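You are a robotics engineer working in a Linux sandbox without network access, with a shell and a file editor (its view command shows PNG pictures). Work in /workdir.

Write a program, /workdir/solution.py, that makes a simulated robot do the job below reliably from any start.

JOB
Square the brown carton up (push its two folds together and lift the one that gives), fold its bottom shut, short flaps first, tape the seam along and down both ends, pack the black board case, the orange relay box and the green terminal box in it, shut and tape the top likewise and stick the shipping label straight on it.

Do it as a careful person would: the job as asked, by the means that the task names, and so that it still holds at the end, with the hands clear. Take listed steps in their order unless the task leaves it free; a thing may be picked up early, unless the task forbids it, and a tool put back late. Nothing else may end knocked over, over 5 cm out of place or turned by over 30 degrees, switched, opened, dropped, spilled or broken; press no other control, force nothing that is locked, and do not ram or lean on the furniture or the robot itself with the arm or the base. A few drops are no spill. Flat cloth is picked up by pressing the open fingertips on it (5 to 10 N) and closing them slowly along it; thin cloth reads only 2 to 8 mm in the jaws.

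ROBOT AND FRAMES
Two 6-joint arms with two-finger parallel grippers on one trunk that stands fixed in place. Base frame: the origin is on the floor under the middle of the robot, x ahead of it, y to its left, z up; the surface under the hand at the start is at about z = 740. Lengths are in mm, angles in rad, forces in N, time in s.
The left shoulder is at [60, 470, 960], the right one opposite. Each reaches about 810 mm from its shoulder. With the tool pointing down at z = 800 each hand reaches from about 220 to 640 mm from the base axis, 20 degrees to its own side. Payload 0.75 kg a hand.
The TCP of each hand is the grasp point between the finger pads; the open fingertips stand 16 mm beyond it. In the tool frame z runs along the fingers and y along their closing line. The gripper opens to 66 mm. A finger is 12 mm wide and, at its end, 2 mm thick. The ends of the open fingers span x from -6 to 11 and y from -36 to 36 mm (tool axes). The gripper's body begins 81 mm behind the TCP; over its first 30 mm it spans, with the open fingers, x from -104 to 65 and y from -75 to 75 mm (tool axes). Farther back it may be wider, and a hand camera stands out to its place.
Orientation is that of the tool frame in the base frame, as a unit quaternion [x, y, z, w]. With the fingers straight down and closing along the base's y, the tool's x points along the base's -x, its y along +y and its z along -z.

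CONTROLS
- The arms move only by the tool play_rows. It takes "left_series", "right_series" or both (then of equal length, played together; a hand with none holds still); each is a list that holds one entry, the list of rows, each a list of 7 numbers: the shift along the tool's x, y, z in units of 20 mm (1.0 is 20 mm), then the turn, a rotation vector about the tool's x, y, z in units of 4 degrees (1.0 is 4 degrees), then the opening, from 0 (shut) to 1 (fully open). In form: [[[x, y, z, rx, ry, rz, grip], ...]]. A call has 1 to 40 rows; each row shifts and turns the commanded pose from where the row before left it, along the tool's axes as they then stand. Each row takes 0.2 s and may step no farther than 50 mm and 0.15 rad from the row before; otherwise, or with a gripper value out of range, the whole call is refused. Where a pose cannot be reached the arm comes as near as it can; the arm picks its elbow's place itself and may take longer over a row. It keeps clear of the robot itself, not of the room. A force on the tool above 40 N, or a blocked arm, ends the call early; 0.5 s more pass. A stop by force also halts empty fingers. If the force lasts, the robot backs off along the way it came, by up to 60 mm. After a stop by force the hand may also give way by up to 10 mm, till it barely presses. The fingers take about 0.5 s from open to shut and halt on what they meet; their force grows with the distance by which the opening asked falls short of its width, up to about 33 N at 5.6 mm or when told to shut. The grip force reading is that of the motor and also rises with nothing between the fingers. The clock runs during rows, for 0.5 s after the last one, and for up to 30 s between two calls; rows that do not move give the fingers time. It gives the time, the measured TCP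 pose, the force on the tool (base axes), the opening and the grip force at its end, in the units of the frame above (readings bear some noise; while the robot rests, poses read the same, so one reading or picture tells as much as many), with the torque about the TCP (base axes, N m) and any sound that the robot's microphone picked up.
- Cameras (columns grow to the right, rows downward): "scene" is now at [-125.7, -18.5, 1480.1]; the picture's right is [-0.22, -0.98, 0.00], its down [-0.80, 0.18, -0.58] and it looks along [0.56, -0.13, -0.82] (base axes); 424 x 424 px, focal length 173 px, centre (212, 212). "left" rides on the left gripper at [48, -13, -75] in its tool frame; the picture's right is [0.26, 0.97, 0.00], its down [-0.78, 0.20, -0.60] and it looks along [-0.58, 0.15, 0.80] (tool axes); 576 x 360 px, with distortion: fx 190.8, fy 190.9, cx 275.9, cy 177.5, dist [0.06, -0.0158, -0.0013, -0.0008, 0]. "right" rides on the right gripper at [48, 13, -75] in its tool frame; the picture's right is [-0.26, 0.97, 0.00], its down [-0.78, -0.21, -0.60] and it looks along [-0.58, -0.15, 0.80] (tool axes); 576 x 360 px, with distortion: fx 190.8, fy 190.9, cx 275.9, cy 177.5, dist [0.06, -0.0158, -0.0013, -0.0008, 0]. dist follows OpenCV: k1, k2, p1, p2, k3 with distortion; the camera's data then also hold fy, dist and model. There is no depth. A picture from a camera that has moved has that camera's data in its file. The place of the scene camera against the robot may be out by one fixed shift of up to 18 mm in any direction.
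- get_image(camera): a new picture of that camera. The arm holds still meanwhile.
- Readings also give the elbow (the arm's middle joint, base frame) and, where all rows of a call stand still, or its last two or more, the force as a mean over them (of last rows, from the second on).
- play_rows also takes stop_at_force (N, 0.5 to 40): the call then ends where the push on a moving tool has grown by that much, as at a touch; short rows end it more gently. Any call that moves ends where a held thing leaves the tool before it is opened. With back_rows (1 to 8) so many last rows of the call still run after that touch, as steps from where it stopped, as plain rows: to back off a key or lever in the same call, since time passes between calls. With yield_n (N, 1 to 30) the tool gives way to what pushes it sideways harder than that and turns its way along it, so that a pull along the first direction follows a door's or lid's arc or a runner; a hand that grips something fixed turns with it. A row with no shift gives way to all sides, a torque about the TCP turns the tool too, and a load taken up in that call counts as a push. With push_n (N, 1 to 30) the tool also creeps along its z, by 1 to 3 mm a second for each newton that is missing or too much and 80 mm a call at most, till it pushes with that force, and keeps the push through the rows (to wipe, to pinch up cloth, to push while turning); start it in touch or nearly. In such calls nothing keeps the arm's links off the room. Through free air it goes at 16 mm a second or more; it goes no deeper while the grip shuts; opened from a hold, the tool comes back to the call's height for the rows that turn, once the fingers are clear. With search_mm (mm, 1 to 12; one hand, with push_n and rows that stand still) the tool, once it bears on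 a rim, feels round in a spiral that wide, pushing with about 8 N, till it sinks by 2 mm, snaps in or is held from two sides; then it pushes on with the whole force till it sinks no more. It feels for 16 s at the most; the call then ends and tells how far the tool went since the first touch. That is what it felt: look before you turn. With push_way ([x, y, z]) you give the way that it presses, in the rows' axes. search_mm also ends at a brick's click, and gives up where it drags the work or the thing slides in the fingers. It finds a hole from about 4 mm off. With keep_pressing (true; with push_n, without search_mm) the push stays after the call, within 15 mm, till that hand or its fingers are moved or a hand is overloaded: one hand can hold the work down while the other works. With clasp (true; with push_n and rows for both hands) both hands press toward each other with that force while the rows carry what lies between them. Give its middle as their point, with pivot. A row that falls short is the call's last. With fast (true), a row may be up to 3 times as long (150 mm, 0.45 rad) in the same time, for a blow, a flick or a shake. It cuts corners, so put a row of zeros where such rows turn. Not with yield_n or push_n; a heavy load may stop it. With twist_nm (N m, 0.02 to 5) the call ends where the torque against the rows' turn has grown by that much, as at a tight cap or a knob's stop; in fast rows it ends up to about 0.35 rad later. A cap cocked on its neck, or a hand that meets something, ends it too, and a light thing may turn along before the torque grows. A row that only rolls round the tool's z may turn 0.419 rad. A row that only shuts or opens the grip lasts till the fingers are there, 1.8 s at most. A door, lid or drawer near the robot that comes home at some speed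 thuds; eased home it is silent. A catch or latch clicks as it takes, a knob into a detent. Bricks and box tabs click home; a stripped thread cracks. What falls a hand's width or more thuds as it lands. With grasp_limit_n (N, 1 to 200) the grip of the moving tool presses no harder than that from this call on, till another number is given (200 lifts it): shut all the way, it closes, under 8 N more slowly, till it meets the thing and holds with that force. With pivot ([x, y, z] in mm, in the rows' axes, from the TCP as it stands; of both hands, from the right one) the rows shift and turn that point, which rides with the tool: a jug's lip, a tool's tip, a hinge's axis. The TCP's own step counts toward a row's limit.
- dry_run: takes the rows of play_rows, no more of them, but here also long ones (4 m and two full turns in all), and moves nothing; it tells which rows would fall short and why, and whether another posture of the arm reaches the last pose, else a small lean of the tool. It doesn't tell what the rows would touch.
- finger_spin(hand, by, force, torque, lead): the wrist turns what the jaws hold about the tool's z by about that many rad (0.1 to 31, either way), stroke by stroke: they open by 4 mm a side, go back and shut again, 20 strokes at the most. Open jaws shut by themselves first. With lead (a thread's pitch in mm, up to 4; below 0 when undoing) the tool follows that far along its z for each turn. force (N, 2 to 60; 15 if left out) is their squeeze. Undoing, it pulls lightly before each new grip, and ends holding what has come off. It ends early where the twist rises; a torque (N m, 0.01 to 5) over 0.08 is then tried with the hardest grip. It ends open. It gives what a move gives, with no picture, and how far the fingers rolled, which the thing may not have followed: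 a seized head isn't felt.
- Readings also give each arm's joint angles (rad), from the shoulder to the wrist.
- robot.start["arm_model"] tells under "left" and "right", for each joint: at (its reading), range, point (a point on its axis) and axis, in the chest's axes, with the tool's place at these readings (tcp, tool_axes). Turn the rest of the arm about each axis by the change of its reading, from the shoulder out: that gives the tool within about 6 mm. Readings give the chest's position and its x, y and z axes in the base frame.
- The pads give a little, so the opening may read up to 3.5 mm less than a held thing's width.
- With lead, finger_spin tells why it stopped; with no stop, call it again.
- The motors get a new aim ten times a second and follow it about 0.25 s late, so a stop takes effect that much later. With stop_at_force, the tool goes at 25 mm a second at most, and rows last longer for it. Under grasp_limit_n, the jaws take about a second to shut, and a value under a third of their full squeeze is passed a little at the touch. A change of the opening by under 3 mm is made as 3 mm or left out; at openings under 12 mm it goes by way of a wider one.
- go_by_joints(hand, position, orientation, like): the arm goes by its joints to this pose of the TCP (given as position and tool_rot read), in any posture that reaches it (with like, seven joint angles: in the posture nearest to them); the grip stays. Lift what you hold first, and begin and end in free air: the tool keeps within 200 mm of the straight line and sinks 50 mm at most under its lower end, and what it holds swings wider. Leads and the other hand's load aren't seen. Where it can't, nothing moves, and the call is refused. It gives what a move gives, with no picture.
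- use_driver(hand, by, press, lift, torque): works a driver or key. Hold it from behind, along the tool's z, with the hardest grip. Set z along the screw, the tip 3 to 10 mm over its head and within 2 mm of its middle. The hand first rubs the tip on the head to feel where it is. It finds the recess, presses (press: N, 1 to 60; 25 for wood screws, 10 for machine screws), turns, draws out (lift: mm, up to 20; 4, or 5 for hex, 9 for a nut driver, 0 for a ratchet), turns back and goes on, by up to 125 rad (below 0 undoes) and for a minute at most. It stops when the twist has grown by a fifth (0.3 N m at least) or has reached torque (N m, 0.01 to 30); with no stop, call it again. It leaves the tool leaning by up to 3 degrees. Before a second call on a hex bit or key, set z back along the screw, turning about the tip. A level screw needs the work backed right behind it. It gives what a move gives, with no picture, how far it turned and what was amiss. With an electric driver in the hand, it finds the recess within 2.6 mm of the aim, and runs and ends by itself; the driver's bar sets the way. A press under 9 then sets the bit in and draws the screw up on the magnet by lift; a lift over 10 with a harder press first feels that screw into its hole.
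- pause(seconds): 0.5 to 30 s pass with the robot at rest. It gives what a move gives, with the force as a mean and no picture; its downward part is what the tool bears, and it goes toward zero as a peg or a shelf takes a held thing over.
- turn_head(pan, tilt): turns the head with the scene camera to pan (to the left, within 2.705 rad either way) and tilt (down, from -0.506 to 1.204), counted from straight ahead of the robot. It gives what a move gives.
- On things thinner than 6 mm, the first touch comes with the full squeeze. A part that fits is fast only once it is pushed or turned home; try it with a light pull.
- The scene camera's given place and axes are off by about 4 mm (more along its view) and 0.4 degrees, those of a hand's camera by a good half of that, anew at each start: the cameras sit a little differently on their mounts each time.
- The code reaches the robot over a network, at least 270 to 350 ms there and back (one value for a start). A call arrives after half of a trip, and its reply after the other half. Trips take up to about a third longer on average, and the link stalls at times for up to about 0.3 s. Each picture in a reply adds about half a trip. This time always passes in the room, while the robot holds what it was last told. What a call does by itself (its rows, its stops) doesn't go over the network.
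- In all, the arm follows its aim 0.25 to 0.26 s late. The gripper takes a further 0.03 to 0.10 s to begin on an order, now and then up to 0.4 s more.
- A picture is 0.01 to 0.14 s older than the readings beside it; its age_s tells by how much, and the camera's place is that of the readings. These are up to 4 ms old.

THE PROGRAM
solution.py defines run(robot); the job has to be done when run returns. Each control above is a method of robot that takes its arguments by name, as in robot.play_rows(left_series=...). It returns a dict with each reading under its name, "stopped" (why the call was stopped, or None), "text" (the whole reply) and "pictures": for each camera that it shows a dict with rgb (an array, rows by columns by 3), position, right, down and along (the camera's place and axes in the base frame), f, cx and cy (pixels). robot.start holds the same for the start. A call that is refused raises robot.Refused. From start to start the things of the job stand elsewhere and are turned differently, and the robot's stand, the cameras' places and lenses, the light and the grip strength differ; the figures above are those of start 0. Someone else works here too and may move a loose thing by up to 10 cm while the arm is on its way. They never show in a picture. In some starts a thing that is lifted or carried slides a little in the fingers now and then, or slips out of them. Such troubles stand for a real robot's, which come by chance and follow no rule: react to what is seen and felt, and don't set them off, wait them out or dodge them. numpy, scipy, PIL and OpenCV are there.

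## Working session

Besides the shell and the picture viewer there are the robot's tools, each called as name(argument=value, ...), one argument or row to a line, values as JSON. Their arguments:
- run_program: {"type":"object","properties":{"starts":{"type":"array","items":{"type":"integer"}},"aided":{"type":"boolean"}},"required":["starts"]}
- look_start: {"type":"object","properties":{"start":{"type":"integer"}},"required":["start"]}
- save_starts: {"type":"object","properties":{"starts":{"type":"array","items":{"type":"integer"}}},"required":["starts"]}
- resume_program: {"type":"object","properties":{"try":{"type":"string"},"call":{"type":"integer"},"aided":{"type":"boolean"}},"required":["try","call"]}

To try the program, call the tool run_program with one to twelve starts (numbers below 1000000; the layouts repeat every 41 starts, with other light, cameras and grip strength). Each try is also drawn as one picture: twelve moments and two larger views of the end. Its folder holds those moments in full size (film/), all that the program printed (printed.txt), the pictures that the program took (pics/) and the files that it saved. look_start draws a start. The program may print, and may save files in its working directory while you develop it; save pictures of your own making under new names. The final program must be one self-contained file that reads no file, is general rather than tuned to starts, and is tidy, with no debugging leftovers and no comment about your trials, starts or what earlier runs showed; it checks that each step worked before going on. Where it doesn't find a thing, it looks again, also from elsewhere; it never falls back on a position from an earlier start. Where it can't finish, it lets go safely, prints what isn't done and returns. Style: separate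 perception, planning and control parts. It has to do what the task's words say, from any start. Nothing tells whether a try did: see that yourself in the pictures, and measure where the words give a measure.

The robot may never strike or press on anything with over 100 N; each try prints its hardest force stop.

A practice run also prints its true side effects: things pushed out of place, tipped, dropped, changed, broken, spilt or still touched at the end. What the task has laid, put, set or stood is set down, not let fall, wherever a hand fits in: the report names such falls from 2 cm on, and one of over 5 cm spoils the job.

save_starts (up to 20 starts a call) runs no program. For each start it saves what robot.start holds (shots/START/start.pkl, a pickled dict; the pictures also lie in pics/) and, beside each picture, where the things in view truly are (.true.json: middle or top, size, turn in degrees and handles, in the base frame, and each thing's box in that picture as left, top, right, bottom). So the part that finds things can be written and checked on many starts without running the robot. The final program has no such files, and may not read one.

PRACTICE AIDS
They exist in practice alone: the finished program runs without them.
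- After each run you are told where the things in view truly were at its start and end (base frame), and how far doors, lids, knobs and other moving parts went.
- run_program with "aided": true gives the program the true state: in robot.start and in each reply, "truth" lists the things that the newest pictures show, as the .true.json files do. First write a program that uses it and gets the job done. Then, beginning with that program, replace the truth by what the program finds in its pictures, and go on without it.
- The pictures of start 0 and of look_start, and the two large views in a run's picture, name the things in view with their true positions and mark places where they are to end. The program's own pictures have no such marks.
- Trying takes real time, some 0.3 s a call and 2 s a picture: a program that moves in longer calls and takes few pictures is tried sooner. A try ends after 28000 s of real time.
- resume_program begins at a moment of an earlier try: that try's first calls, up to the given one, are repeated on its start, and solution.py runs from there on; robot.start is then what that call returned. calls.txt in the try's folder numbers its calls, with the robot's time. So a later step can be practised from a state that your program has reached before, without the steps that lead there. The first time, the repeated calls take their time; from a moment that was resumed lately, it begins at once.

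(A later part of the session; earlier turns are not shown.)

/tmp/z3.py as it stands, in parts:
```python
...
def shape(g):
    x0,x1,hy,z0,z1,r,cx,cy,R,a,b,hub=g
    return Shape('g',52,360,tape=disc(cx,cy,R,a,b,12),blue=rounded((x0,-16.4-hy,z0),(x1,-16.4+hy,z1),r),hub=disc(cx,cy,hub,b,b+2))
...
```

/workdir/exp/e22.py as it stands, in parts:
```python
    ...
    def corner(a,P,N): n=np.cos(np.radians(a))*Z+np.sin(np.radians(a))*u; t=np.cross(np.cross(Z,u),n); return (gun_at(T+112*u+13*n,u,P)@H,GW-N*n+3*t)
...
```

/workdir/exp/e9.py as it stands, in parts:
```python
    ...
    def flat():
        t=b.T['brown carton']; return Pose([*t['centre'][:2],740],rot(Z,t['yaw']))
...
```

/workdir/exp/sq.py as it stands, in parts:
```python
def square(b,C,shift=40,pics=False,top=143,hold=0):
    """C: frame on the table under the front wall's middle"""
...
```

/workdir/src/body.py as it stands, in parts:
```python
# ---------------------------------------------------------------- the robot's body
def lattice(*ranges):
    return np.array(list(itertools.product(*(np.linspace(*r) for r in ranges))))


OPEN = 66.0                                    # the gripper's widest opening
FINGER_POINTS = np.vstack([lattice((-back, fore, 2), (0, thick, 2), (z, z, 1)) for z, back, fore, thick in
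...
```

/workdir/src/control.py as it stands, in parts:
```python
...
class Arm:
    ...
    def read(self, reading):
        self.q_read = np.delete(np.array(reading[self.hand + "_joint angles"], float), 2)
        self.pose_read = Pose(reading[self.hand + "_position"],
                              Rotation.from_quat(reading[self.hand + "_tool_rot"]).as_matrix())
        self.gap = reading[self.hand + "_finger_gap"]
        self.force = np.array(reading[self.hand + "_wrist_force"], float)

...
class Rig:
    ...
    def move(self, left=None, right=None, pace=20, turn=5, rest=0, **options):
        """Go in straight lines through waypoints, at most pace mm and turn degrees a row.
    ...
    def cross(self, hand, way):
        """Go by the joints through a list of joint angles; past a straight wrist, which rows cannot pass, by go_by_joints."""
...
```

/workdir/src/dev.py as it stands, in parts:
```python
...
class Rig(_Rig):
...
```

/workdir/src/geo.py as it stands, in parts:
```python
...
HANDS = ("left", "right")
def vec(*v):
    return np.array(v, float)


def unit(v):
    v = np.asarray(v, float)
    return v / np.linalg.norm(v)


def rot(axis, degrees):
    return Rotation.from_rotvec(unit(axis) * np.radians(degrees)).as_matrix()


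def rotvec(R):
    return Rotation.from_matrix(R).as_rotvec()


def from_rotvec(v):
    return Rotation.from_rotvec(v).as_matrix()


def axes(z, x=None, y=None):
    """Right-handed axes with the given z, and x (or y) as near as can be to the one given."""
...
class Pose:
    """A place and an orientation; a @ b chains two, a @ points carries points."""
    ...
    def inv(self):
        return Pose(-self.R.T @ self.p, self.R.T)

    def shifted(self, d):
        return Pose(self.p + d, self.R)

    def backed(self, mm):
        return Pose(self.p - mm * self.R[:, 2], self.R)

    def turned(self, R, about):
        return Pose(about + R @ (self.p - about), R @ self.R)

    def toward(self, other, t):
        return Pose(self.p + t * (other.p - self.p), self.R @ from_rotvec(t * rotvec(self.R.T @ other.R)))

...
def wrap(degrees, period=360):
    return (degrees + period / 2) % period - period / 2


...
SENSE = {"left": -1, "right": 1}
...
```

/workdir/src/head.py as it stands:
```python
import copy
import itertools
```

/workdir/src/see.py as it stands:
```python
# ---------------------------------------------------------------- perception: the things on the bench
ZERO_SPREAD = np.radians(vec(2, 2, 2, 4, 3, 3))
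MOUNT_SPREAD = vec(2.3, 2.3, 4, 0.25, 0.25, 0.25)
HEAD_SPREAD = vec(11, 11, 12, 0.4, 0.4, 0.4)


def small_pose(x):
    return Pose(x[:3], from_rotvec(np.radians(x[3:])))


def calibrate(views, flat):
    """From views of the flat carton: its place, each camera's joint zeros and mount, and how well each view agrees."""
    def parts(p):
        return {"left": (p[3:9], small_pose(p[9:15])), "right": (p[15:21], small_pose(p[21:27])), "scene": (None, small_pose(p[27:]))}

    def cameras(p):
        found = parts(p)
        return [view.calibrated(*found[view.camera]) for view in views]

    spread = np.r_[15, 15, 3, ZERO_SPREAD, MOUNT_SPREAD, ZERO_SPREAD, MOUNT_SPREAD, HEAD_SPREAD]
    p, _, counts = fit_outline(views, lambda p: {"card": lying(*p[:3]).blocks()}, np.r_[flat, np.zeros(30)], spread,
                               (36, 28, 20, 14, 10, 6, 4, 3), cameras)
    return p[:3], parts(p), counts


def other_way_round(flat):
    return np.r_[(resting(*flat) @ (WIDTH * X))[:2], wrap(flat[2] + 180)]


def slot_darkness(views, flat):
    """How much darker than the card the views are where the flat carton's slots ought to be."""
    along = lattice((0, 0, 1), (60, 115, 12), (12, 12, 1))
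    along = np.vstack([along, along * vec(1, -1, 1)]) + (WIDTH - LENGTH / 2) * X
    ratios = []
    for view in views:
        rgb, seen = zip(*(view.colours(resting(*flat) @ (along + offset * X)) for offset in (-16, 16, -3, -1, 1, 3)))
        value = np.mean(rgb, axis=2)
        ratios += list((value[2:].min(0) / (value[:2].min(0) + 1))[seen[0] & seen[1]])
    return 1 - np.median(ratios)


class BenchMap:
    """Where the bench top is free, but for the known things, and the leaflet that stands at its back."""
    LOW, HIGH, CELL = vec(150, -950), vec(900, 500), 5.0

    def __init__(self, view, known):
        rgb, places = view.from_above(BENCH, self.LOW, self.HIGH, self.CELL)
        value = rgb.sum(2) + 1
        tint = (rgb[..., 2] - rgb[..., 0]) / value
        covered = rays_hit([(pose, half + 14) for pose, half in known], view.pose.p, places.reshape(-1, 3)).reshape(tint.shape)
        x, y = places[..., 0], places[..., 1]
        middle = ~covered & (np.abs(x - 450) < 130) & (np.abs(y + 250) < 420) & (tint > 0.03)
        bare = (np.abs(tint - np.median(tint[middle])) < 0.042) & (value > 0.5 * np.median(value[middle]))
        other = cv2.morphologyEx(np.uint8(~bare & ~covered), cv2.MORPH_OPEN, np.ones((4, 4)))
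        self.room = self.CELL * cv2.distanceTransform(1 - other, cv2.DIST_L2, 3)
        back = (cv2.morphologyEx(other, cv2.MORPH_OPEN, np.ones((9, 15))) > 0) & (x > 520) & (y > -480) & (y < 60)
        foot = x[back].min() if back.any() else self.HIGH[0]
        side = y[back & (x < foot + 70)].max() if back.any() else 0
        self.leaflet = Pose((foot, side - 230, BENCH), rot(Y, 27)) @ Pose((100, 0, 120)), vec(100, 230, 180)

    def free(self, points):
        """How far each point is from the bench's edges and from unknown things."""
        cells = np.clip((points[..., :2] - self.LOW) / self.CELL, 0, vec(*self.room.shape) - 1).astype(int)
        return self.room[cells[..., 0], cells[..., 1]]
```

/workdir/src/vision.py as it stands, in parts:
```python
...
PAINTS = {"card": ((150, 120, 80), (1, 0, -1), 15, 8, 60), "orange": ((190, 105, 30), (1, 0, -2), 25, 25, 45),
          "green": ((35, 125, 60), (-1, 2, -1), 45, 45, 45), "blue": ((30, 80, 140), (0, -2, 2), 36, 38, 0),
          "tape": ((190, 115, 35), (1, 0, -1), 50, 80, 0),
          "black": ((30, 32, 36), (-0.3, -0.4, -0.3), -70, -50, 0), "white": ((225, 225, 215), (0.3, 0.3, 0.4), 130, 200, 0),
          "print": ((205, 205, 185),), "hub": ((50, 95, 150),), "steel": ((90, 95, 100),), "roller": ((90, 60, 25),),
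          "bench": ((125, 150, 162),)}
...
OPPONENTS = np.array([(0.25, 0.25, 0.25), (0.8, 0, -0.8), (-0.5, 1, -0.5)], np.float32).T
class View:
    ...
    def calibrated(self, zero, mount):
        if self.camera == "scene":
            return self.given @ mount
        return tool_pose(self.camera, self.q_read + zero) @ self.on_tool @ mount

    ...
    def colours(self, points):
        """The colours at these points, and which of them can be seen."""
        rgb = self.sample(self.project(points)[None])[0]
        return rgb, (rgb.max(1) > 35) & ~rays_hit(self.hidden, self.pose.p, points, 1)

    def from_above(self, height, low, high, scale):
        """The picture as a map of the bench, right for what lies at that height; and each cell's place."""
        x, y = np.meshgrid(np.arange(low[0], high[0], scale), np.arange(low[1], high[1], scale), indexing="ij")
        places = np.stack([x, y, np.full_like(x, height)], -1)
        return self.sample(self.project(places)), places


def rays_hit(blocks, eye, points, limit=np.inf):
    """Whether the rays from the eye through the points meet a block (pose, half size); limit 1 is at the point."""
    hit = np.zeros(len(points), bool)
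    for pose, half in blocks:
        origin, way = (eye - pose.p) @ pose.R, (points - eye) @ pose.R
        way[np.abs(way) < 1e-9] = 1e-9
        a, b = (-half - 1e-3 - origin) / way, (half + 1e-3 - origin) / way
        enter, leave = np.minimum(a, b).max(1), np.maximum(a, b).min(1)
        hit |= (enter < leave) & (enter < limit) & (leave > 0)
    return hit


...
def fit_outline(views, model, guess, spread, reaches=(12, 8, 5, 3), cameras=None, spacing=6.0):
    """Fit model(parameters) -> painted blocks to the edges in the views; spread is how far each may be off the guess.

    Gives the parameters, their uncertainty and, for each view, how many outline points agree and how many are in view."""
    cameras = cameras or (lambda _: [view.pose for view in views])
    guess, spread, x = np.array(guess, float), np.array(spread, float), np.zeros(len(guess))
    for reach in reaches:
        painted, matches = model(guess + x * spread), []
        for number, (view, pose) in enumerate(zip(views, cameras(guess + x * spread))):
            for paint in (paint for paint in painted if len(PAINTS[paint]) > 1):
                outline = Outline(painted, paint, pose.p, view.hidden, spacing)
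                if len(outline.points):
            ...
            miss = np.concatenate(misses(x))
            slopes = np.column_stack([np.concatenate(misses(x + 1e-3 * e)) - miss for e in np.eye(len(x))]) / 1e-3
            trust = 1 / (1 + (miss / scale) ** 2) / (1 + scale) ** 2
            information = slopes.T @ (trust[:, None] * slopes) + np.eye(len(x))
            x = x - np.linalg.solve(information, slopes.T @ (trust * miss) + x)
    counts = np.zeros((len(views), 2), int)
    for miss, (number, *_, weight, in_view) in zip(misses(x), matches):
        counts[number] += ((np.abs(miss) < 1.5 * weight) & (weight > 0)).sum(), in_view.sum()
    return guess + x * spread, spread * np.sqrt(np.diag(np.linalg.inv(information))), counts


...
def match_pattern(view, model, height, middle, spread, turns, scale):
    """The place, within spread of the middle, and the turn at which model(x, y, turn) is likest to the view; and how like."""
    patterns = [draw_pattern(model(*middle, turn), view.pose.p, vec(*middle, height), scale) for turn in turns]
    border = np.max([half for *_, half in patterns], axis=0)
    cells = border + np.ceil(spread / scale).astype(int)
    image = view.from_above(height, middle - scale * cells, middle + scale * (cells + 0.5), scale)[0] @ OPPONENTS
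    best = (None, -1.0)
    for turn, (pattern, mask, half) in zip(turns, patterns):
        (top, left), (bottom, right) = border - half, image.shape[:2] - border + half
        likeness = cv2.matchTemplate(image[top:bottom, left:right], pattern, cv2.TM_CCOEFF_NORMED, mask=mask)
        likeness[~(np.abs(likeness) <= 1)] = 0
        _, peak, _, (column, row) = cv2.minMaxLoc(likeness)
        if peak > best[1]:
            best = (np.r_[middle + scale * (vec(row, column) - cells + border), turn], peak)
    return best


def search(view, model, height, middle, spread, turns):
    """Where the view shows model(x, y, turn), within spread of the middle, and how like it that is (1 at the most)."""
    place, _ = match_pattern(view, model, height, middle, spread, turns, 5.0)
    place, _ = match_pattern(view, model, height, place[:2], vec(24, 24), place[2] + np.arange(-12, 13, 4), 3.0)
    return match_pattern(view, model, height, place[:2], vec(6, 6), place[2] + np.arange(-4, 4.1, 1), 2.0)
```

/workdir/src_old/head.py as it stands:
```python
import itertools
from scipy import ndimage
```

```bash
cd /workdir && for n in 3 4 5 6 7 8; do echo "== e$n"; cut -c1-200 exp/e$n.py | head -12; done | head -70
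```

```text
== e3
def tip(p,z,x=None,y=None):
    R=axes(z,x=x,y=y); return Pose(p-R@vec(0,0,16),R)
def run(robot):
    b=Bot(robot)
    t=b.T['brown carton']; C=Pose([*t['centre'][:2],740],rot(Z,t['yaw']))   # x toward right fold, y toward top (far)
    u,v=C.R[:,0],C.R[:,1]
    L=lambda s,z,til=35: tip(C@vec(s,0,z),rot(v,-til)@-Z,x=-v)
    Rr=lambda s,z,til=20: tip(C@vec(s,0,z),rot(v,til)@-Z,x=-v)
    b.go(left=(L(-130,60),0),right=(Rr(280,60),0),step=40)
    for z in (10,3,-2,-7,-12,-2):
        b.go(left=L(-130,z),right=Rr(280,z),step=8,hold=2)
    b.pic('left');b.pic('right')
== e4
def run(robot):
    b=Bot(robot)
    def flat():
        t=b.T['brown carton']; return Pose([*t['centre'][:2],740],rot(Z,t['yaw']))
    def L(C,s,z,til=35): v=C.R[:,1]; return tip(C@vec(s,0,z),rot(v,-til)@-Z,x=-v)
    def Rr(C,s,z,til=20): v=C.R[:,1]; return tip(C@vec(s,0,z),rot(v,til)@-Z,x=-v)
    C=flat()
    b.go(left=(L(C,-50,60),0),right=(Rr(C,150,60),0),step=40)
    b.go(left=L(C,-50,-2),right=Rr(C,150,1),step=10,hold=2)
    D=Pose([340,10,740],rot(Z,-90))
    b.go(left=L(D,-50,-2),right=Rr(D,150,1),step=10,hold=2)
    b.go(left=L(D,-50,50),right=Rr(D,150,50),step=20)
== e5
def run(robot):
    b=Bot(robot)
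    def flat():
        t=b.T['brown carton']; return Pose([*t['centre'][:2],740],rot(Z,t['yaw']))
    def L(C,s,z,til=35): v=C.R[:,1]; return tip(C@vec(s,0,z),rot(v,-til)@-Z,x=-v)
    def Rr(C,s,z,til=20): v=C.R[:,1]; return tip(C@vec(s,0,z),rot(v,til)@-Z,x=-v)
    C=flat()
    b.go(left=(L(C,-50,60),0),right=(Rr(C,150,60),0),step=40,quiet=True)
    b.go(left=L(C,-50,1),right=Rr(C,150,5),step=10,hold=2,quiet=True)
    D=Pose([330,0,740],rot(Z,-90))
    b.go(left=L(D,-50,1),right=Rr(D,150,5),step=10,hold=2,quiet=True)
    b.go(left=L(D,-50,50),right=Rr(D,150,50),step=20,quiet=True)
== e6
def run(robot):
    b=Bot(robot)
    try: log(os.getcwd(), os.listdir('/workdir')[:5], len(open('/workdir/runs/009_start7/rec.pkl','rb').read()))
    except Exception as e: log(e)
    C=Pose([352,-2,740],rot(Z,-90))
    def L(s,z,til=35): v=C.R[:,1]; return tip(C@vec(s,0,z),rot(v,-til)@-Z,x=-v)
    def Rr(s,z,til=35): v=C.R[:,1]; return tip(C@vec(s,0,z),rot(v,til)@-Z,x=-v)
    k=370*(1-np.cos(np.arcsin(70/370)))/2
    b.cmd['left']=L(-110+k+38*.7,92); b.cmd['right']=Rr(260-k-38,28)
    b.go(left=L(-88,40),right=Rr(222,60),step=8,hold=1)
    b.go(left=L(-92,4),right=Rr(212,100),step=8,hold=1)
    for th,off in ((50,20),(60,18),(70,15),(80,12),(90,12),(100,12)):
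== e7
def run(robot):
    b=Bot(robot)
    b.pic('scene')
    if 'blue tape gun' not in b.T: b.go(right=Pose([330,-440,950],axes(-Z,x=-X))); b.pic('right')
    t=b.T['blue tape gun']; log(t); G=Pose(t['centre'],rot(Z,t['yaw']))
    b.go(left=look_pose('left',vec(330,-60,1000),vec(360,-430,950),Z),step=40)
    for gx,til in ((-60,0),):
        R=G.R@rot(Y,-til)@axes(-Z,x=-X)
        P=Pose(G@vec(gx,-16.6,0),R)
        b.go(right=[P.backed(120),(P.backed(40),.7)],step=40); b.pic('right')
        b.go(right=P,step=10,hold=1); b.pic('right')
        b.go(right=0.,hold=3); log(b.last['right_finger_force']); b.pic('right')
== e8
ROLLER=vec(141,-50,0)
def run(robot):
    b=Bot(robot)
    b.go(right=Pose([330,-440,950],axes(-Z,x=-X))); b.pic('right')
```

```bash
cd /workdir && cat > src/carton.py <<'E'
# ---------------------------------------------------------------- models: the carton
BENCH = 740.0                                  # height of the bench top
LENGTH, WIDTH, HEIGHT, BOARD, FLAP = 220.0, 150.0, 96.0, 3.2, 76.0
SUNK = 3.6                                     # a short flap's crease lies that much below a long flap's
FRONT, RIGHT, BACK, LEFT = range(4)
LYING, BOTTOM_UP, UPRIGHT = 0.0, HEIGHT / 2 + FLAP, (HEIGHT + BOARD) / 2       # standing, its middle is that high
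OPEN_FLAPS, SHUT_FLAPS = (0.0,) * 4, (90.0,) * 4
WALL_AXES = np.column_stack([-X, Z, Y])


def resting(x, y, turn):
    return Pose((x, y, BENCH), rot(Z, turn))


def place_of(pose):
    """x, y and turn of a pose."""
    return vec(*pose.p[:2], np.degrees(np.arctan2(pose.R[1, 0], pose.R[0, 0])))


@dataclasses.dataclass
class Carton:
    """The carton. Its pose lies in its middle: x to the right wall, y to the back wall, z to the upper flaps.

    Lying, it rests on its front wall, whose middle is the place, and its bottom flaps are the upper ones.
    angle is that of the front left corner. A flap's angle is 0 when open and 90 when shut."""
    place: np.ndarray
    stance: float = LYING
    angle: float = 2.0
    upper: tuple = OPEN_FLAPS

    def __post_init__(self):
        self.pose = resting(*self.place) @ Pose(self.stance * Z)
        if self.stance == LYING:
            self.pose = self.pose @ Pose(BOARD * Z, rot(X, 90)) @ Pose(WIDTH / 2 * rot(Z, self.angle)[:, 0])
        self.top = self.pose @ Pose(UPRIGHT * Z)

    def but(self, **changes):
        return dataclasses.replace(self, **changes)

    def wall(self, side):
        """The middle of a wall: x along its creases, y to its upper flap, z inward."""
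        middle = WIDTH / 2 * rot(Z, self.angle)[:, 0] if side in (FRONT, BACK) else LENGTH / 2 * X
        heading = 180 * (side // 2) + self.angle * (side % 2)
        return self.pose @ Pose(middle if side in (RIGHT, BACK) else -middle, rot(Z, heading) @ WALL_AXES) @ Pose(-BOARD / 2 * Z)

    def flap(self, side, fold, end=1):
        """The middle of the crease of an upper flap (end 1) or a lower one (-1), with the wall's axes folded along."""
        return self.wall(side) @ Pose(end * (HEIGHT / 2 - SUNK * (side % 2)) * Y, rot(X, end * fold))

    def blocks(self):
        """The twelve panels: wall, upper flap and lower flap of each side."""
        blocks = []
        for side, span in enumerate((LENGTH, WIDTH) * 2):
            blocks.append((self.wall(side), vec(span / 2, HEIGHT / 2 - SUNK * (side % 2), BOARD / 2)))
            for end, fold in ((1, self.upper[side]), (-1, 90 * (self.stance == UPRIGHT))):
                blocks.append((self.flap(side, fold, end) @ Pose(end * FLAP / 2 * Y), vec(span / 2 - 3, FLAP / 2, BOARD / 2)))
        return blocks

    def painted(self):
        return {"card": self.blocks()}
E
cat > src/things.py <<'E'
# ---------------------------------------------------------------- models: the other things
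def block(low, high):
    """A block is the pose of its middle and half its size."""
    low, high = np.array(low, float), np.array(high, float)
    return Pose((low + high) / 2), (high - low) / 2


def disc(x, y, radius, low, high, count):
    """Blocks that together make an upright cylinder."""
    half = vec(radius, radius * np.tan(np.pi / 2 / count), (high - low) / 2)
    return [(Pose((x, y, (low + high) / 2), rot(Z, 180 * k / count)), half) for k in range(count)]


def placed(pose, blocks):
    return [(pose @ place, half) for place, half in blocks]


def lattice(*ranges):
    return np.array(list(itertools.product(*(np.linspace(*r) for r in ranges))))


def points_on(blocks, spacing=40):
    return np.vstack([pose @ lattice(*((-h, h, int(2 * h / spacing) + 2) for h in half)) for pose, half in blocks])


class Shape:
    """A rigid thing: a few blocks that hold it, and its blocks by their paint. Its origin lies on the bench when it rests."""

    def __init__(self, name, period, hull, **parts):
        self.name, self.period, self.hull, self.parts = name, period, hull, parts
        self.size = np.ptp(points_on(hull), axis=0)

    def painted(self, pose):
        return {paint: placed(pose, blocks) for paint, blocks in self.parts.items()}


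def small_box(name, paint, *size):
    half = vec(*size) / 2
    body = [(Pose(half[2] * Z), half)]
    return Shape(name, 180, body, **{paint: body}, print=[(Pose(size[2] * Z), half * vec(0.86, 0.78, 0))])


BOXES = (small_box("black board case", "black", 120, 54, 26), small_box("orange relay box", "orange", 82, 50, 34),
         small_box("green terminal box", "green", 72, 46, 30))
LABEL = Shape("shipping label", 180, [block((-57, -38, 0), (57, 38, 0))], white=[block((-57, -38, 0), (57, 38, 0))])
LABEL_ON_FEEDER = Pose((-27, 0, 74.5))         # x runs from the label's free end into the feeder
FEEDER = Shape("label feeder", 360, [block((-59, -60, 0), (59, 60, 75)), block((-86, -38, 70), (-59, 38, 75))],
               black=[block((-51, -59, 0), (56, 59, 72))], white=placed(LABEL_ON_FEEDER, LABEL.hull))
GUN = Shape("tape gun", 360, [block((-152, -28, 12), (-20, -5, 45)), block((-35, -45, 0), (93, 64, 56)),
                              block((93, -63, 0), (154, 10, 56))],
            steel=[block((-35, -36, 0), (110, -15, 3)), block((95, -63, 0), (154, -30, 3))],
            tape=disc(39.4, 10.6, 53, 4.5, 53.5, 12), hub=disc(39.4, 10.6, 35, 54, 55, 4), roller=disc(141, -50, 13, 4.5, 53.5, 2),
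            blue=[(Pose((-85, -16.4, 28.5)), vec(65, 11, 16) - cut) for cut in ((1, 3, 0), (1, 0, 3))])
ROLLER = vec(141, -50, 29)                     # the middle of the gun's roller
GUN_GRIP = Pose((-55, -17, 20), axes(-Z, x=X))  # the tool's pose on the gun
E
python3 - <<'E'
s=open('/workdir/src/body.py').read()
s=s.replace('''the robot's body
def lattice(*ranges):
    return np.array(list(itertools.product(*(np.linspace(*r) for r in ranges))))


''','''models: the robot's body
''')
open('/workdir/src/body.py','w').write(s)
open('/workdir/src/head.py','w').write('import copy\nimport dataclasses\nimport itertools\n')
s=open('/workdir/src/vision.py').read()
s=s.replace('''    image = view.from_above(height, middle - scale * cells, middle + scale * (cells + 0.5), scale)[0] @ OPPONENTS
''','''    image, places = view.from_above(height, middle - scale * cells, middle + scale * (cells + 0.5), scale)
    image[view.hides(places) | (image.max(2) == 0)] = PAINTS["bench"][0]
    image = image @ OPPONENTS
''')
s=s.replace('''        return rgb, (rgb.max(1) > 35) & ~rays_hit(self.hidden, self.pose.p, points, 1)
''','''        return rgb, (rgb.max(1) > 35) & ~self.hides(points)

    def hides(self, points):
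        return rays_hit(self.hidden, self.pose.p, points.reshape(-1, 3), 1).reshape(points.shape[:-1])
''')
s=s.replace('''        enter, leave = np.minimum(a, b).max(1), np.maximum(a, b).min(1)
''','''        enter, leave = np.maximum.reduce(list(np.minimum(a, b).T)), np.minimum.reduce(list(np.maximum(a, b).T))
''')
open('/workdir/src/vision.py','w').write(s)
s=open('/workdir/src/see.py').read()
i=s.index('class BenchMap')
open('/workdir/src/see.py','w').write('''# ---------------------------------------------------------------- perception: the things on the bench
ZERO_SPREAD = np.radians(vec(2, 2, 2, 4, 3, 3))
MOUNT_SPREAD = vec(2.3, 2.3, 4, 0.25, 0.25, 0.25)
HEAD_SPREAD = vec(11, 11, 12, 0.4, 0.4, 0.4)
WHOLE_BENCH = vec(470, -200), vec(260, 620)    # its middle and half its size
NEARBY = vec(130, 130)


def small_pose(x):
    return Pose(x[:3], from_rotvec(np.radians(x[3:])))


def agreement(counts, least=20):
    """The share of an outline that the views bear out."""
    agree, in_view = counts.sum(0)
    return agree / max(in_view, least)


def calibrate(views, carton):
    """From views of the flat carton: each camera's joint zeros and mount, the carton, and how well each view agrees."""
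    def parts(p):
        return {"left": (p[3:9], small_pose(p[9:15])), "right": (p[15:21], small_pose(p[21:27])), "scene": (None, small_pose(p[27:]))}

    def cameras(p):
        found = parts(p)
        return [view.calibrated(*found[view.camera]) for view in views]

    spread = np.r_[15, 15, 3, ZERO_SPREAD, MOUNT_SPREAD, ZERO_SPREAD, MOUNT_SPREAD, HEAD_SPREAD]
    p, counts = fit_outline(views, lambda p: carton.but(place=p[:3]).painted(), np.r_[carton.place, np.zeros(30)], spread,
                            (36, 28, 20, 14, 10, 6, 4, 3), cameras)
    for view, pose in zip(views, cameras(p)):
        view.pose = pose
    return parts(p), carton.but(place=p[:3]), counts[:, 0] / np.maximum(counts[:, 1], 30)


def other_way_round(flat):
    return flat.but(place=np.r_[(resting(*flat.place) @ (WIDTH * X))[:2], wrap(flat.place[2] + 180)])


def slot_darkness(views, flat):
    """How much darker than the card the views are where the flat carton's slots ought to be."""
    slot = lattice((WIDTH - LENGTH / 2, 0, 1), (60, 115, 12), (12, 0, 1))
    slots, ratios = np.vstack([slot, slot * vec(1, -1, 1)]), [1.0]
    for view in views:
        rgb, seen = zip(*(view.colours(resting(*flat.place) @ (slots + offset * X)) for offset in (-16, 16, -3, -1, 1, 3)))
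        value = np.mean(rgb, axis=2)
        ratios += list((value[2:].min(0) / (value[:2].min(0) + 1))[seen[0] & seen[1]])
    return 1 - np.median(ratios)


def search_carton(view, carton, middle, spread, turns):
    place, likeness = search(view, lambda *p: carton.but(place=p).painted(), carton.pose.p[2], middle, spread, turns)
    return carton.but(place=place), likeness


def fit_carton(views, carton, give=5.0):
    """The carton as the views show it near where it is thought to be, its corner within give degrees; and their agreement."""
    def changed(p):
        return carton.but(place=p[:3], angle=p[3], upper=tuple(p[4:]))

    flaps = np.where((np.array(carton.upper) > 80) | (carton.stance == LYING), 0.1, 6)
    p, counts = fit_outline(views, lambda p: changed(p).painted(), np.r_[carton.place, carton.angle, carton.upper],
                            np.r_[12, 12, 4, give, flaps], (30, 20, 12, 7, 4, 3))
    return changed(p), agreement(counts, 60)


def search_thing(view, shape, middle, spread):
    place, likeness = search(view, lambda *p: shape.painted(resting(*p)), BENCH + 0.8 * shape.size[2], middle, spread,
                             np.arange(0, shape.period, 12.0))
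    return resting(*place), likeness


def fit_thing(views, shape, pose):
    """A thing that lies level, as the views show it near that pose; and their agreement."""
    p, counts = fit_outline(views, lambda p: shape.painted(pose @ Pose((*p[:2], 0), rot(Z, p[2]))), np.zeros(3), vec(5, 5, 4),
                            (20, 14, 9, 6, 4, 3), spacing=4.0)
    return pose @ Pose((*p[:2], 0), rot(Z, p[2])), agreement(counts)


def fit_gun_grip(views, tool, grip):
    """The tool's pose on the gun that it holds; the gun mostly pivots about the closing line. And the views' agreement."""
    last = grip.inv() @ GUN_GRIP
    guess = np.r_[last.p, np.degrees(rotvec(last.R))] * vec(1, 0, 1, 0, 1, 0)
    p, counts = fit_outline(views, lambda p: GUN.painted(tool @ small_pose(p) @ GUN_GRIP.inv()), guess, vec(5, 1, 4, 2, 7, 1),
                            (24, 16, 10, 6, 4, 3), spacing=4.0)
    return GUN_GRIP @ small_pose(p).inv(), agreement(counts)


def share_of(views, points, paint):
    """The share of those points in sight that have the colour of tape, of card or of print; NaN if few are in sight."""
    rgb, seen = (np.concatenate(part) for part in zip(*(view.colours(points) for view in views)))
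    blueness = (rgb[seen, 2] + 1) / (rgb[seen, 0] + 1)
    low, high = {"tape": (0, 0.36), "card": (0.3, 0.75), "print": (0.75, 1.12)}[paint]
    return np.mean((blueness > low) & (blueness < high)) if seen.sum() > len(points) / 4 else np.nan


def tape_spots(carton):
    """Points that the tape has to cover: on the seam, on the left end and on the right end."""
    down = lattice((LENGTH / 2 + BOARD, 0, 1), (-8, 8, 3), (-42, -14, 6))
    return [carton.top @ points for points in (lattice((-100, 100, 21), (-8, 8, 3), (0, 0, 1)), down * vec(-1, 1, 1), down)]


'''+s[i:].replace('''        covered = rays_hit([(pose, half + 14) for pose, half in known], view.pose.p, places.reshape(-1, 3)).reshape(tint.shape)
''','''        covered = rays_hit([(pose, half + 14) for pose, half in view.hidden], view.pose.p, places.reshape(-1, 3)).reshape(tint.shape)
''').replace('(self, view, known)','(self, view)').replace('but for the known things','but for the things that hide it')+'''

class World:
    """What is known of the bench: the carton, the things that rest on it and the things in the hands."""

    def __init__(self):
        self.carton, self.map = None, None
        self.places = {}                       # a shape's pose
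        self.loads = {}                        # for a hand: a shape and the tool's pose on it

    def blocks(self, *without):
        blocks = [] if self.carton is None or Carton in without else self.carton.blocks()
        return blocks + [item for shape, pose in self.places.items() if shape not in without for item in placed(pose, shape.hull)]
''')
s=open('/workdir/src/vision.py').read()
s=s.replace("Gives the parameters, their uncertainty and, for each view,","Gives the parameters and, for each view,").replace("return guess + x * spread, spread * np.sqrt(np.diag(np.linalg.inv(information))), counts","return guess + x * spread, counts")
open('/workdir/src/vision.py','w').write(s)
E
cat > src/moves.py <<'E'
# ---------------------------------------------------------------- planning: the moves of each step
# A plan is a list of stages, each the arguments of one Rig.move. A first stage is reached through free air.
NO_PUSH = np.zeros(3)
LEVEL = vec(1, 1, 0)
GUN_WEIGHT = 5.5 * Z
SLOTS = dict(zip(BOXES, ((-66, -22), (66, 22), (0, 0))))     # where along the carton a box goes, and the hand's lean there


def leaning(toward, degrees):
    """The tool's z when the hand leans that far from upright, toward a side."""
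    return -np.cos(np.radians(degrees)) * Z - np.sin(np.radians(degrees)) * toward


def slanting(*leans):
    """The tool's z when the hand leans toward several sides at once, each a side and degrees."""
    return unit(-Z - sum(np.tan(np.radians(degrees)) * toward for toward, degrees in leans))


def fingertips(point, R, pressing=NO_PUSH):
    """The tool pose with the axes R whose fingertips, pressing that way, touch the point."""
    return Pose(point - R @ (vec(2, 0, 16) + vec(6, 2, 0) * np.tanh(4 * pressing @ R)), R)


def against(waypoints, down, share=1.0):
    """The pushes with which the other hand keeps the carton in place against those of the waypoints."""
    return [-share * LEVEL * push - down * Z for _, push in waypoints]


def plan_squaring(carton, most):
    """Push the two folds together, lift the right one and fold it over to `most` degrees, so that it springs back to square."""
    base = resting(*carton.place)
    along, across = base.R[:, :2].T

    def stop(s, z, angle):
        return fingertips(base @ vec(s, 0, z), axes(leaning(-along, np.interp(angle, (40, 80), (25, 38))), x=-across))

    def fork(s, z):
        R = axes(leaning(along, 30), x=-across)
        return fingertips(base @ vec(s, 0, z), R).shifted(np.sign(R[2, 1]) * OPEN / 2 * R[:, 1])

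    def fold(angle):
        return LENGTH / 2 + WIDTH * np.cos(np.radians(angle)), BOARD + WIDTH * np.sin(np.radians(angle))

    def stage(*angles, easing=None):
        left, right = [], []
        for angle, ease in zip(angles, easing or [1] * len(angles)):
            (s, z), shift = fold(angle), np.ptp(np.interp((carton.angle, angle), (15, 75), (0, 40)))
            force = ease * np.interp(angle, (8, 15, 25, 35, 45, 60, 85, 95), (18, 16, 12, 8, 6, 5, 5, 4))
            down = np.interp(angle, (75, 85, 95, 105, 115, 120), (0, 3, 5, 3, 2, 1)) * (easing is None)
            left.append((stop(shift - np.interp(angle, (30, 85, 115, 145), (112, 115, 215, 275)),
                              np.interp(angle, (20, 60, 85, 115), (3, 5, 5, 135)), angle),
                         force * np.interp(angle, (75, 90), (1, 0)) * along))
            right.append((fork(s + shift, z), -force * base.R @ unit(vec(s + LENGTH / 2, 0, z)) - down * Z))
        return dict(left=None if easing else left, right=right, pace=10)

    s, z = fold(carton.angle)
    plan = [dict(left=(stop(-125, 70, carton.angle), 0), right=(fork(s + 20, z + 72), OPEN)),
            dict(left=stop(-122, 14, carton.angle), right=fork(s + 12, z + 12), pace=12),
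            dict(left=stop(-120, 3, carton.angle), right=fork(s + 10, z + 0.5), pace=4, settle=True),
            dict(left=stop(-112, 3, carton.angle), right=fork(s, z + 0.5), pace=4), stage(carton.angle)]
    for angles in ((8,), (15,), (25,), (35, 45, 60), (75, 85, 95, 105, 115), np.linspace(120, most, 4)):
        if max(angles) > carton.angle:
            plan.append(stage(*(angle for angle in angles if angle > carton.angle)))
    plan.append(stage(*np.linspace(most - 8, most - 56, 5), easing=(0.75, 0.5, 0.25, 0, 0)) | dict(pace=8))
    return plan + [dict(left=stop(-220, 200, 90), right=fork(190, 190), pace=15)]


def plan_pinching(carton, along, lean, camera):
    """The right hand takes the back flap by its faces, with its camera above (1) or below (-1)."""
    flap = carton.flap(BACK, carton.upper[BACK])
    z = flap.R @ vec(-np.sin(np.radians(lean)), -np.cos(np.radians(lean)), 0)
    tool = Pose(flap @ vec(along, FLAP - 17, 0) - 16 * z, axes(z, x=camera * flap.R[:, 1]))
    return [dict(right=(tool.shifted(30 * flap.R[:, 1]).backed(20), 30)), dict(right=tool, pace=8, settle=True),
            dict(right=0, rest=3, holds=BOARD)]


def standing_poses(carton, goal, shares, lift):
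    """The carton's poses on its way from lying to standing on its open top flaps."""
    poses = [carton.pose.toward(goal.pose, share) for share in shares]
    for pose, tilt in zip(poses, np.radians(90 * np.array(shares))):
        pose.p[2] = BENCH + lift + BOTTOM_UP * np.sin(tilt) + (WIDTH / 2 + BOARD) * np.cos(tilt)
    return poses


def plan_standing(carton, goal):
    pinching = plan_pinching(carton, 25, 52, 1)
    grip = carton.pose.inv() @ pinching[1]["right"]

    def stage(shares, lift, pace):
        return dict(right=[pose @ grip for pose in standing_poses(carton, goal, shares, lift)], pace=pace)

    return pinching + [stage([0], 20, 6), stage(np.linspace(0.1, 0.5, 5), 20, 12), stage(np.linspace(0.6, 1, 5), 20, 12),
                       stage([1], 3, 4) | dict(holds=BOARD)]


def plan_shifting(carton, tool, goal):
    """The right hand, at tool on the back flap, takes the standing carton to the goal."""
    end = goal.pose @ carton.pose.inv() @ tool
    lift = 15 * Z * (carton.stance == BOTTOM_UP)
    return [dict(right=[(tool.shifted(lift), NO_PUSH), end.shifted(lift), end], pace=8, turn=2, holds=BOARD)]


def on_flap(carton, side, fold, out, along, R, share=0.8, outside=1):
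    """Fingertips on an upper flap, `out` from its crease, and the push that bends the crease that far."""
    flap = carton.flap(side, fold)
    pressing = outside * flap.R[:, 2]
    moment = share * (350 if side in (LEFT, RIGHT) else 520) * np.clip(outside * fold / 12, 0, 1)
    return fingertips(flap @ vec(along, out, -outside * BOARD / 2), R, pressing), moment / out * pressing


def from_end(carton, side, lean):
    outward = -carton.wall(side).R[:, 2]
    return axes(leaning(outward, lean), x=outward)


SHORT_FOLDS = (((0, 62, 1), (12, 62, 1), (30, 62, 1)), ((45, 60, 0.8), (60, 58, 0.8)), ((80, 52, 0.7), (97, 49, 0.6)))


def plan_left_flap(carton):
    """While the right hand holds the back flap, the left one straddles it, folds the left flap in and takes the hold over."""
    carton = carton.but(place=place_of(carton.pose @ Pose((1.5 + WIDTH / 2 * np.cos(np.radians(carton.angle))) * X)), angle=90)

    def at(fold, out, share):
        return on_flap(carton, LEFT, fold, out, (WIDTH + BOARD) / 2, from_end(carton, LEFT, 48), share)

    ways = [[at(*fold) for fold in folds] for folds in SHORT_FOLDS]
    return ([dict(left=(at(-22, 62, 0)[0], 50))] + [dict(left=way, right=against(way, 4), pace=8) for way in ways]
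            + [dict(left=0, rest=2, holds=BOARD), dict(right=(30, NO_PUSH), rest=1)])


def leaned_flap(carton, tool, fold):
    """Where a tool that pinches the upright back flap is when that has been folded so far."""
    return carton.flap(BACK, fold) @ carton.flap(BACK, 0).inv() @ tool


def plan_right_flap(carton, holder):
    """The right hand folds the right flap in; the left one, at holder, leans the back flap over both short ones."""
    def at(fold, out, share):
        return on_flap(carton, RIGHT, fold, out, np.interp(fold, (20, 70), (-15, 10)), from_end(carton, RIGHT, 45), share)

    ways = [[at(*fold) for fold in folds] for folds in SHORT_FOLDS]
    return ([dict(right=(at(-22, 62, 0)[0], 0))] + [dict(right=way, left=against(way, 7), pace=8) for way in ways]
            + [dict(left=[(leaned_flap(carton, holder, fold), -7 * Z) for fold in (10, 20, 30, 38)], turn=3),
               dict(right=(ways[-1][-1][0].backed(90), NO_PUSH), pace=12)])


def plan_front_flap(carton, holder):
    """The right hand folds the front flap down and keeps it there; the left one lets go of the back flap."""
    outward, rightward = -carton.wall(FRONT).R[:, 2], carton.pose.R[:, 0]

    def at(fold, out, lean, share):
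        z = slanting((outward, lean), (rightward, 40))
        return on_flap(carton, FRONT, fold, out, -35, axes(z, y=np.cross(z, rightward)), share)

    ready, released = at(-20, 62, 25, 0)[0], leaned_flap(carton, holder, -10)
    ways = [[at(*fold) for fold in folds] for folds in (((0, 62, 25, 1), (12, 62, 25, 1), (30, 62, 25, 1)),
                                                        ((45, 60, 22, 0.8), (60, 58, 18, 0.8)), ((75, 55, 12, 0.8), (90, 52, 8, 0.8)))]
    return ([dict(right=(ready.shifted(min(carton.upper[FRONT], 0) * (0.2 * Z - 1.3 * outward)), 0)), dict(right=ready, pace=8)]
            + [dict(right=way, left=against(way, 7), pace=8) for way in ways]
            + [dict(right=-15 * Z, left=(released, NO_PUSH)), dict(left=30, rest=1), dict(left=released.backed(80), pace=12)])


def astride_seam(carton, fold):
    """The open left hand with one fingertip on the back flap; when that is down, the other is on the front flap."""
    flap, out = carton.flap(BACK, fold), np.interp(fold, (20, 45, 70, 90), (60, 55, 48, 42.6))
    R = from_end(carton, LEFT, 45)
    return (Pose(flap @ vec(-55, out, -BOARD / 2) - 34 * carton.pose.R[:, 1] - R @ vec(8, 0, 16), R),
            416 / out * np.clip((fold - 15) / 25, 0, 1) * flap.R[:, 2])


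def plan_back_flap(carton):
    """The left hand folds the back flap down and holds both long flaps."""
    ready = astride_seam(carton, 5)[0]
    ways = [[astride_seam(carton, fold) for fold in folds] for folds in ((20, 35, 50), (65, 80, 90))]
    return ([dict(left=(ready.shifted(40 * Z), OPEN)), dict(left=ready, pace=10, settle=True)]
            + [dict(left=way, right=against(way, 15, 0.5), pace=8) for way in ways] + [dict(left=-22 * Z, right=-5 * Z)])


def plan_holding(carton):
    """The left hand presses both long flaps down, which have been folded before."""
    tool = astride_seam(carton, 90)[0]
    return [dict(left=(tool.shifted(85 * Z), OPEN)), dict(left=(tool.shifted(25 * Z), -12 * Z), pace=6),
            dict(left=(tool, -22 * Z), pace=6)]


def plan_steadying(carton, across, force):
    """The shut left hand presses on the shut carton near a left corner."""
    R = axes(leaning(carton.pose.R @ rot(Z, -42 * (across > 0)) @ -X, 58 if across > 0 else 45), x=-Z)
    tool = fingertips(carton.top @ vec(-95, across, 0), R, -Z)
    return [dict(left=(tool.shifted(30 * Z), 0)), dict(left=tool, pace=6), dict(left=-force * Z)]


def gun_rolled(gun, roll, lift=0):
    """The gun rolled up on the edge of its side plate."""
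    return gun.turned(rot(gun.R[:, 0], roll), gun @ vec(141, -62, 0)).shifted(lift * Z)


def plan_gun_grasp(gun, roll):
    tool = gun @ GUN_GRIP
    tool = tool.turned(rot(gun.R[:, 0], roll), tool.p).shifted(0.3 * (roll - 6) * Z)
    return [dict(right=(tool.backed(70), 42)), dict(right=tool.backed(8), pace=10, settle=True), dict(right=tool, pace=5),
            dict(right=0, rest=3, holds=22)]


def plan_gun_sliding(gun, goal, roll):
    grasp = plan_gun_grasp(gun, roll)
    end = goal @ gun.inv() @ grasp[2]["right"]
    return grasp + [dict(right=(end, 2 * Z), pace=8, turn=2, holds=22), dict(right=(42, NO_PUSH), rest=2),
                    dict(right=end.backed(70), pace=12)]


def gun_over(roller, way, pitch):
    """The gun on edge with its roller at that point, going that way; its nose points back (0), down (90) or ahead (180)."""
    nose = leaning(way, 90 - pitch)
    R = np.column_stack([nose, np.cross(np.cross(Z, way), nose), np.cross(Z, way)])
    return Pose(roller - R @ ROLLER, R)


def roller_at(carton, grip, s, z, pitch, push=(0, 0), lead=0):
    """The waypoint for the roller s along the seam, leftward, and z above it; lead makes up for the grip's give."""
    way = -carton.pose.R[:, 0]
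    tool = gun_over(carton.top.p + s * way + z * Z, way, pitch) @ grip
    return tool.turned(rot(np.cross(Z, way), -lead), tool.p), GUN_WEIGHT + push[0] * way + push[1] * Z


def gun_carrying(gun, carton, grip):
    """The waypoints between the gun's place and the carton's right end; the gun stays on edge, where it pivots least."""
    lifted = gun_rolled(gun, 60, 20) @ grip
    return [(lifted, GUN_WEIGHT), lifted.turned(rot(Z, -10), lifted.p).shifted(10 * Z),
            gun_over(vec(540, -600, BENCH + 100), rot(Z, 140) @ X, 25) @ grip, roller_at(carton, grip, -220, 10, 100)]


def plan_gun_lifting(gun, carton):
    return [dict(right=[(gun_rolled(gun, roll) @ GUN_GRIP, 3 * Z) for roll in (20, 30, 45, 60)], turn=4),
            dict(right=gun_carrying(gun, carton, GUN_GRIP) + [roller_at(carton, GUN_GRIP, -165, -8, 142)], holds=22)]


def plan_gun_return(carton, grip, gun):
    """From above the carton to just over the gun's place."""
    return [dict(right=[roller_at(carton, grip, -150, 70, 95)] + gun_carrying(gun, carton, grip)[::-1], holds=22)]


def plan_gun_laying(gun, grip, roll):
    tool = gun @ grip
    tool = tool.turned(rot(gun.R[:, 0], roll), tool.p).shifted(0.7 * roll * Z)
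    return [dict(right=(gun_rolled(gun, 60, 20) @ grip, GUN_WEIGHT), pace=10), dict(right=(gun_rolled(gun, 60) @ grip, 3 * Z), pace=5),
            dict(right=[gun_rolled(gun, angle) @ grip for angle in (45, 30, 20)] + [(tool, NO_PUSH)], turn=4),
            dict(right=42, rest=2), dict(right=tool.backed(70), pace=12)]


def rolling(carton, grip, hold, *strokes, resist=True):
    """Stages for strokes of the roller, while the left hand holds the carton down and, if it resists, against them."""
    ways = [[roller_at(carton, grip, *point) for point in stroke] for stroke in strokes]
    return [dict(right=way, left=against(way, hold, resist), pace=6, turn=3, holds=22) for way in ways]


def plan_taping_end(carton, grip, side):
    """Roll the tape down an end, then take the roller off: up onto the top at the right end, away over the blade at the left."""
    way, pitch, hold = (-1, 142, 22) if side == RIGHT else (1, 28, 18)
    depth = 62 if carton.stance == BOTTOM_UP else 52

    def pressed(z, down=3.4):
        return 124 * way, z, pitch, (-8 * way, -down), -2 * way

    leaving = ([[(-136, 7 - depth, 142), (-136, 5, 125), (-128, 24, 110), (-104, 22, 98)]] if side == RIGHT else
               [[(135, 4 - depth, 40)], [(190, 2 - depth, 70), (240, 12 - depth, 88)]])
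    return ([dict(right=roller_at(carton, grip, 138 * way, -9, pitch), pace=8, turn=3, settle=True)]
            + rolling(carton, grip, hold, [(127 * way, -9, pitch), pressed(-11, 2.4)], [pressed(-17), pressed(-35)], [pressed(-depth)])
            + rolling(carton, grip, hold, *leaving))


def plan_taping_seam(carton, grip, side):
    """Roll the tape along the right or the left half of the seam."""
    if side == RIGHT:
        return rolling(carton, grip, 22, [(-104, 22, 98)], [(-104, 13, 98, (0, -3), -1), (-104, 10, 98, (0, -11), -2)],
                       [(-90, 10, 104, (3, -11))], [(5, 10, 104, (3, -11))], resist=False)
    return rolling(carton, grip, 18, [(100, 10, 104, (3, -11))], [(102, 20, 100), (125, 20, 70), (136, 5, 40), (138, -9, 28)])


def plan_gun_leaving(carton, grip):
    return [dict(right=[roller_at(carton, grip, 200, 50, 80), roller_at(carton, grip, 100, 70, 85)], holds=22)]


def turning_pose(carton, goal, share, lift):
    """The carton on its way over: the axes that it has when upright."""
    tilt, flip = np.radians(180 * share), Pose(R=rot(X, 180))
    pose = (carton.pose @ flip).toward(goal.pose @ flip, min(1, 2.5 * share)) @ Pose(R=rot(X, 180 * share))
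    pose.p[2] = BENCH + lift + (BOTTOM_UP if share < 0.5 else UPRIGHT) * abs(np.cos(tilt)) + (WIDTH / 2 + BOARD) * np.sin(tilt)
    return pose


def plan_turning(carton, goal):
    """Clasp the carton by its ends, lift it and turn it over."""
    def stage(shares, lift, push=10, gap=0, opening=OPEN, **manner):
        for hand in HANDS:
            manner[hand] = []
            for share in shares:
                hold = turning_pose(carton, goal, share, lift) @ Pose(12 * Z, rot(X, 20 * (hand == "left")))
                inward, tilt = -SENSE[hand] * hold.R[:, 0], np.radians(14 * (2 * share - 1))
                R = axes(np.cos(tilt) * inward - np.sin(tilt) * hold.R[:, 2], x=-hold.R[:, 2])
                manner[hand].append((fingertips(hold.p - (LENGTH / 2 + BOARD + gap) * inward, R, inward), opening, push * inward))
        return manner

    return ([stage([0], 25, 0, 30), stage([0], 0, 0, 15, settle=True), stage([0], 0, 0, pace=6), stage([0], 0), stage([0], 15, pace=6)]
            + [stage(shares, 15, pace=10, turn=3) for shares in np.linspace(0.05, 1, 20).reshape(4, 5)]
            + [stage([1], 1, pace=4), stage([1], 1, 0), stage([1], 25, 0, 30, pace=8), stage([1], 90, 0, 40)])


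def plan_splaying(carton):
    """While the right hand holds the back flap, the left one bends the front flap out, which makes room for packing."""
    inward = carton.wall(FRONT).R[:, 2]
    R = axes(slanting((inward, 5), (-carton.pose.R[:, 0], 46)), x=-inward)

    def way(*folds):
        return [on_flap(carton, FRONT, fold, 62, 45, R, share, -1) for fold, share in folds]

    ready = way((0, 0))[0][0].shifted(18 * inward)
    ways = [way((0, 1), (-12, 1), (-24, 1)), way((-36, 1), (-48, 1)), way((-60, 1)), way((-50, 0.4), (-35, 0), (-15, 0))]
    return ([dict(left=(ready.shifted(40 * Z), 0)), dict(left=ready, pace=10)]
            + [dict(left=points, right=against(points, 6), pace=6) for points in ways]
            + [dict(left=ways[-1][-1][0].shifted(50 * Z), right=NO_PUSH)])


def box_grip(end, lean, camera, offset, height=10):
    """The tool's pose on a box: leaning toward an end, its camera on that side (1) or the other, offset away from that end."""
    return fingertips(vec(-end * offset, 0, height), axes(leaning(end * X, lean), x=camera * end * X))


def packing_grip(box, end):
    return box_grip(end, 22, 1, box.size[0] / 2 - 16, 12)


def plan_picking(hand, box, pose, grip):
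    tool = pose @ grip
    return [{hand: (tool.shifted(65 * Z), OPEN)}, {hand: tool.shifted(28 * Z), "pace": 10, "settle": True}, {hand: tool, "pace": 6},
            {hand: 0, "rest": 2, "holds": box.size[1]}, {hand: (tool.shifted(50 * Z), 1.5 * Z), "pace": 10, "holds": box.size[1]}]


def plan_placing(hand, box, pose, grip):
    tool = pose @ grip
    return [{hand: tool.shifted(50 * Z)}, {hand: tool.shifted(12 * Z), "pace": 10, "settle": True, "holds": box.size[1]},
            {hand: tool, "pace": 4}, {hand: (OPEN, NO_PUSH), "rest": 2}, {hand: tool.shifted(65 * Z)}]


def in_carton(carton, box, grip, x, lean, lift):
    """The pose of a box that lies across the carton, x along it and rolled by lean, with the fingers near the front wall."""
    end = np.sign(-grip.R[0, 2])
    pose = Pose((0, box.size[0] / 2 - 63, 0), rot(Z, 90 * end))
    pose = pose.turned(rot(Y, -lean), pose @ grip @ vec(2, 0, 16))
    lowest = points_on(placed(pose, box.hull))[:, 2].min()
    return carton.pose @ pose.shifted(vec(x, 0, lift - lowest + SUNK + BOARD / 2 - HEIGHT / 2))


def plan_packing(carton, box, grip):
    (x, lean), width = SLOTS[box], box.size[1]
    above, inside, *down = (in_carton(carton, box, grip, share * x, tilt * lean, lift) @ grip
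                            for share, tilt, lift in ((0, 0, 190), (0, 0, 45), (0.5, 0.8, 25), (1, 1, 10), (1, 1, 2)))
    return [dict(right=(above, 1.5 * Z)), dict(right=inside, pace=10, holds=width), dict(right=down[:2], pace=6, turn=3),
            dict(right=down[2], pace=4), dict(right=(width + 12, NO_PUSH), rest=3), dict(right=down[2].backed(28), pace=6),
            dict(right=[inside, above], pace=12)]


def label_grip(pitch, turn):
    """The tool's pose on the label's end, fingers above and below; the hand comes from turn degrees to the left."""
    R = rot(Y, pitch) @ rot(Z, -turn) @ axes(X, x=Y)
    return fingertips(vec(14 - LABEL.size[0] / 2, 0, 0), R)


def plan_label_taking(feeder, turn):
    label = feeder @ LABEL_ON_FEEDER
    tool, out = label @ label_grip(15, turn), -label.R[:, 0]
    return [dict(left=(tool.backed(45), 24)), dict(left=tool.backed(20), pace=8, settle=True), dict(left=tool, pace=6),
            dict(left=0, rest=3), dict(left=tool.shifted(40 * out + 12 * Z), pace=5),
            dict(left=[tool.shifted(70 * out + 55 * Z), tool.shifted(70 * out + 110 * Z)], pace=8)]


def label_goal(carton):
    return carton.top @ Pose(30 * Y)


def over_label(label, s, z, opening, force=0):
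    """The right hand's fingertips z above the laid label and s along it."""
    return fingertips(label @ vec(s, 0, z), axes(leaning(label.R[:, 0], 35), x=label.R[:, 0])), opening, -force * Z


def plan_label_laying(label, turn):
    """The left hand lays the label from its drooping end on; the right one holds it while the left one slips out."""
    def held(s, z, pitch):
        return (label @ label_grip(pitch, turn)).shifted(label.R @ vec(s, 0, z))

    return ([dict(left=held(14, 75, 15), right=over_label(label, 105, 55, 50))]
            + [dict(left=held(*point), pace=5) for point in ((13, 48, 15), (7, 30, 18), (2, 15, 21), (0, 3, 23))]
            + [dict(right=[over_label(label, 40, 20, 50), over_label(label, 40, 0, 50), over_label(label, 40, 0, 50, 6)], pace=6),
               dict(right=[over_label(label, 40, 8, 50), over_label(label, 5, 12, 50), over_label(label, 5, 0, 50, 6)], pace=6),
               dict(left=(held(0, 9, 23), 12), rest=2), dict(left=held(0, 11, 23).shifted(-35 * label.R[:, 0]), pace=4),
               dict(left=held(-80, 60, 23)), dict(right=over_label(label, 5, 25, 50))])


def plan_label_pressing(label):
    """The right hand draws its fingertips over the whole label."""
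    return [dict(right=[over_label(label, -52, 12, opening), over_label(label, -52, 0, opening, 6),
                        over_label(label, 52, 0, opening, 6), over_label(label, 52, 12, opening)], pace=8)
            for opening in (64, 36, 10)] + [dict(right=over_label(label, 80, 70, OPEN))]
E
```

```text
(no output)
```

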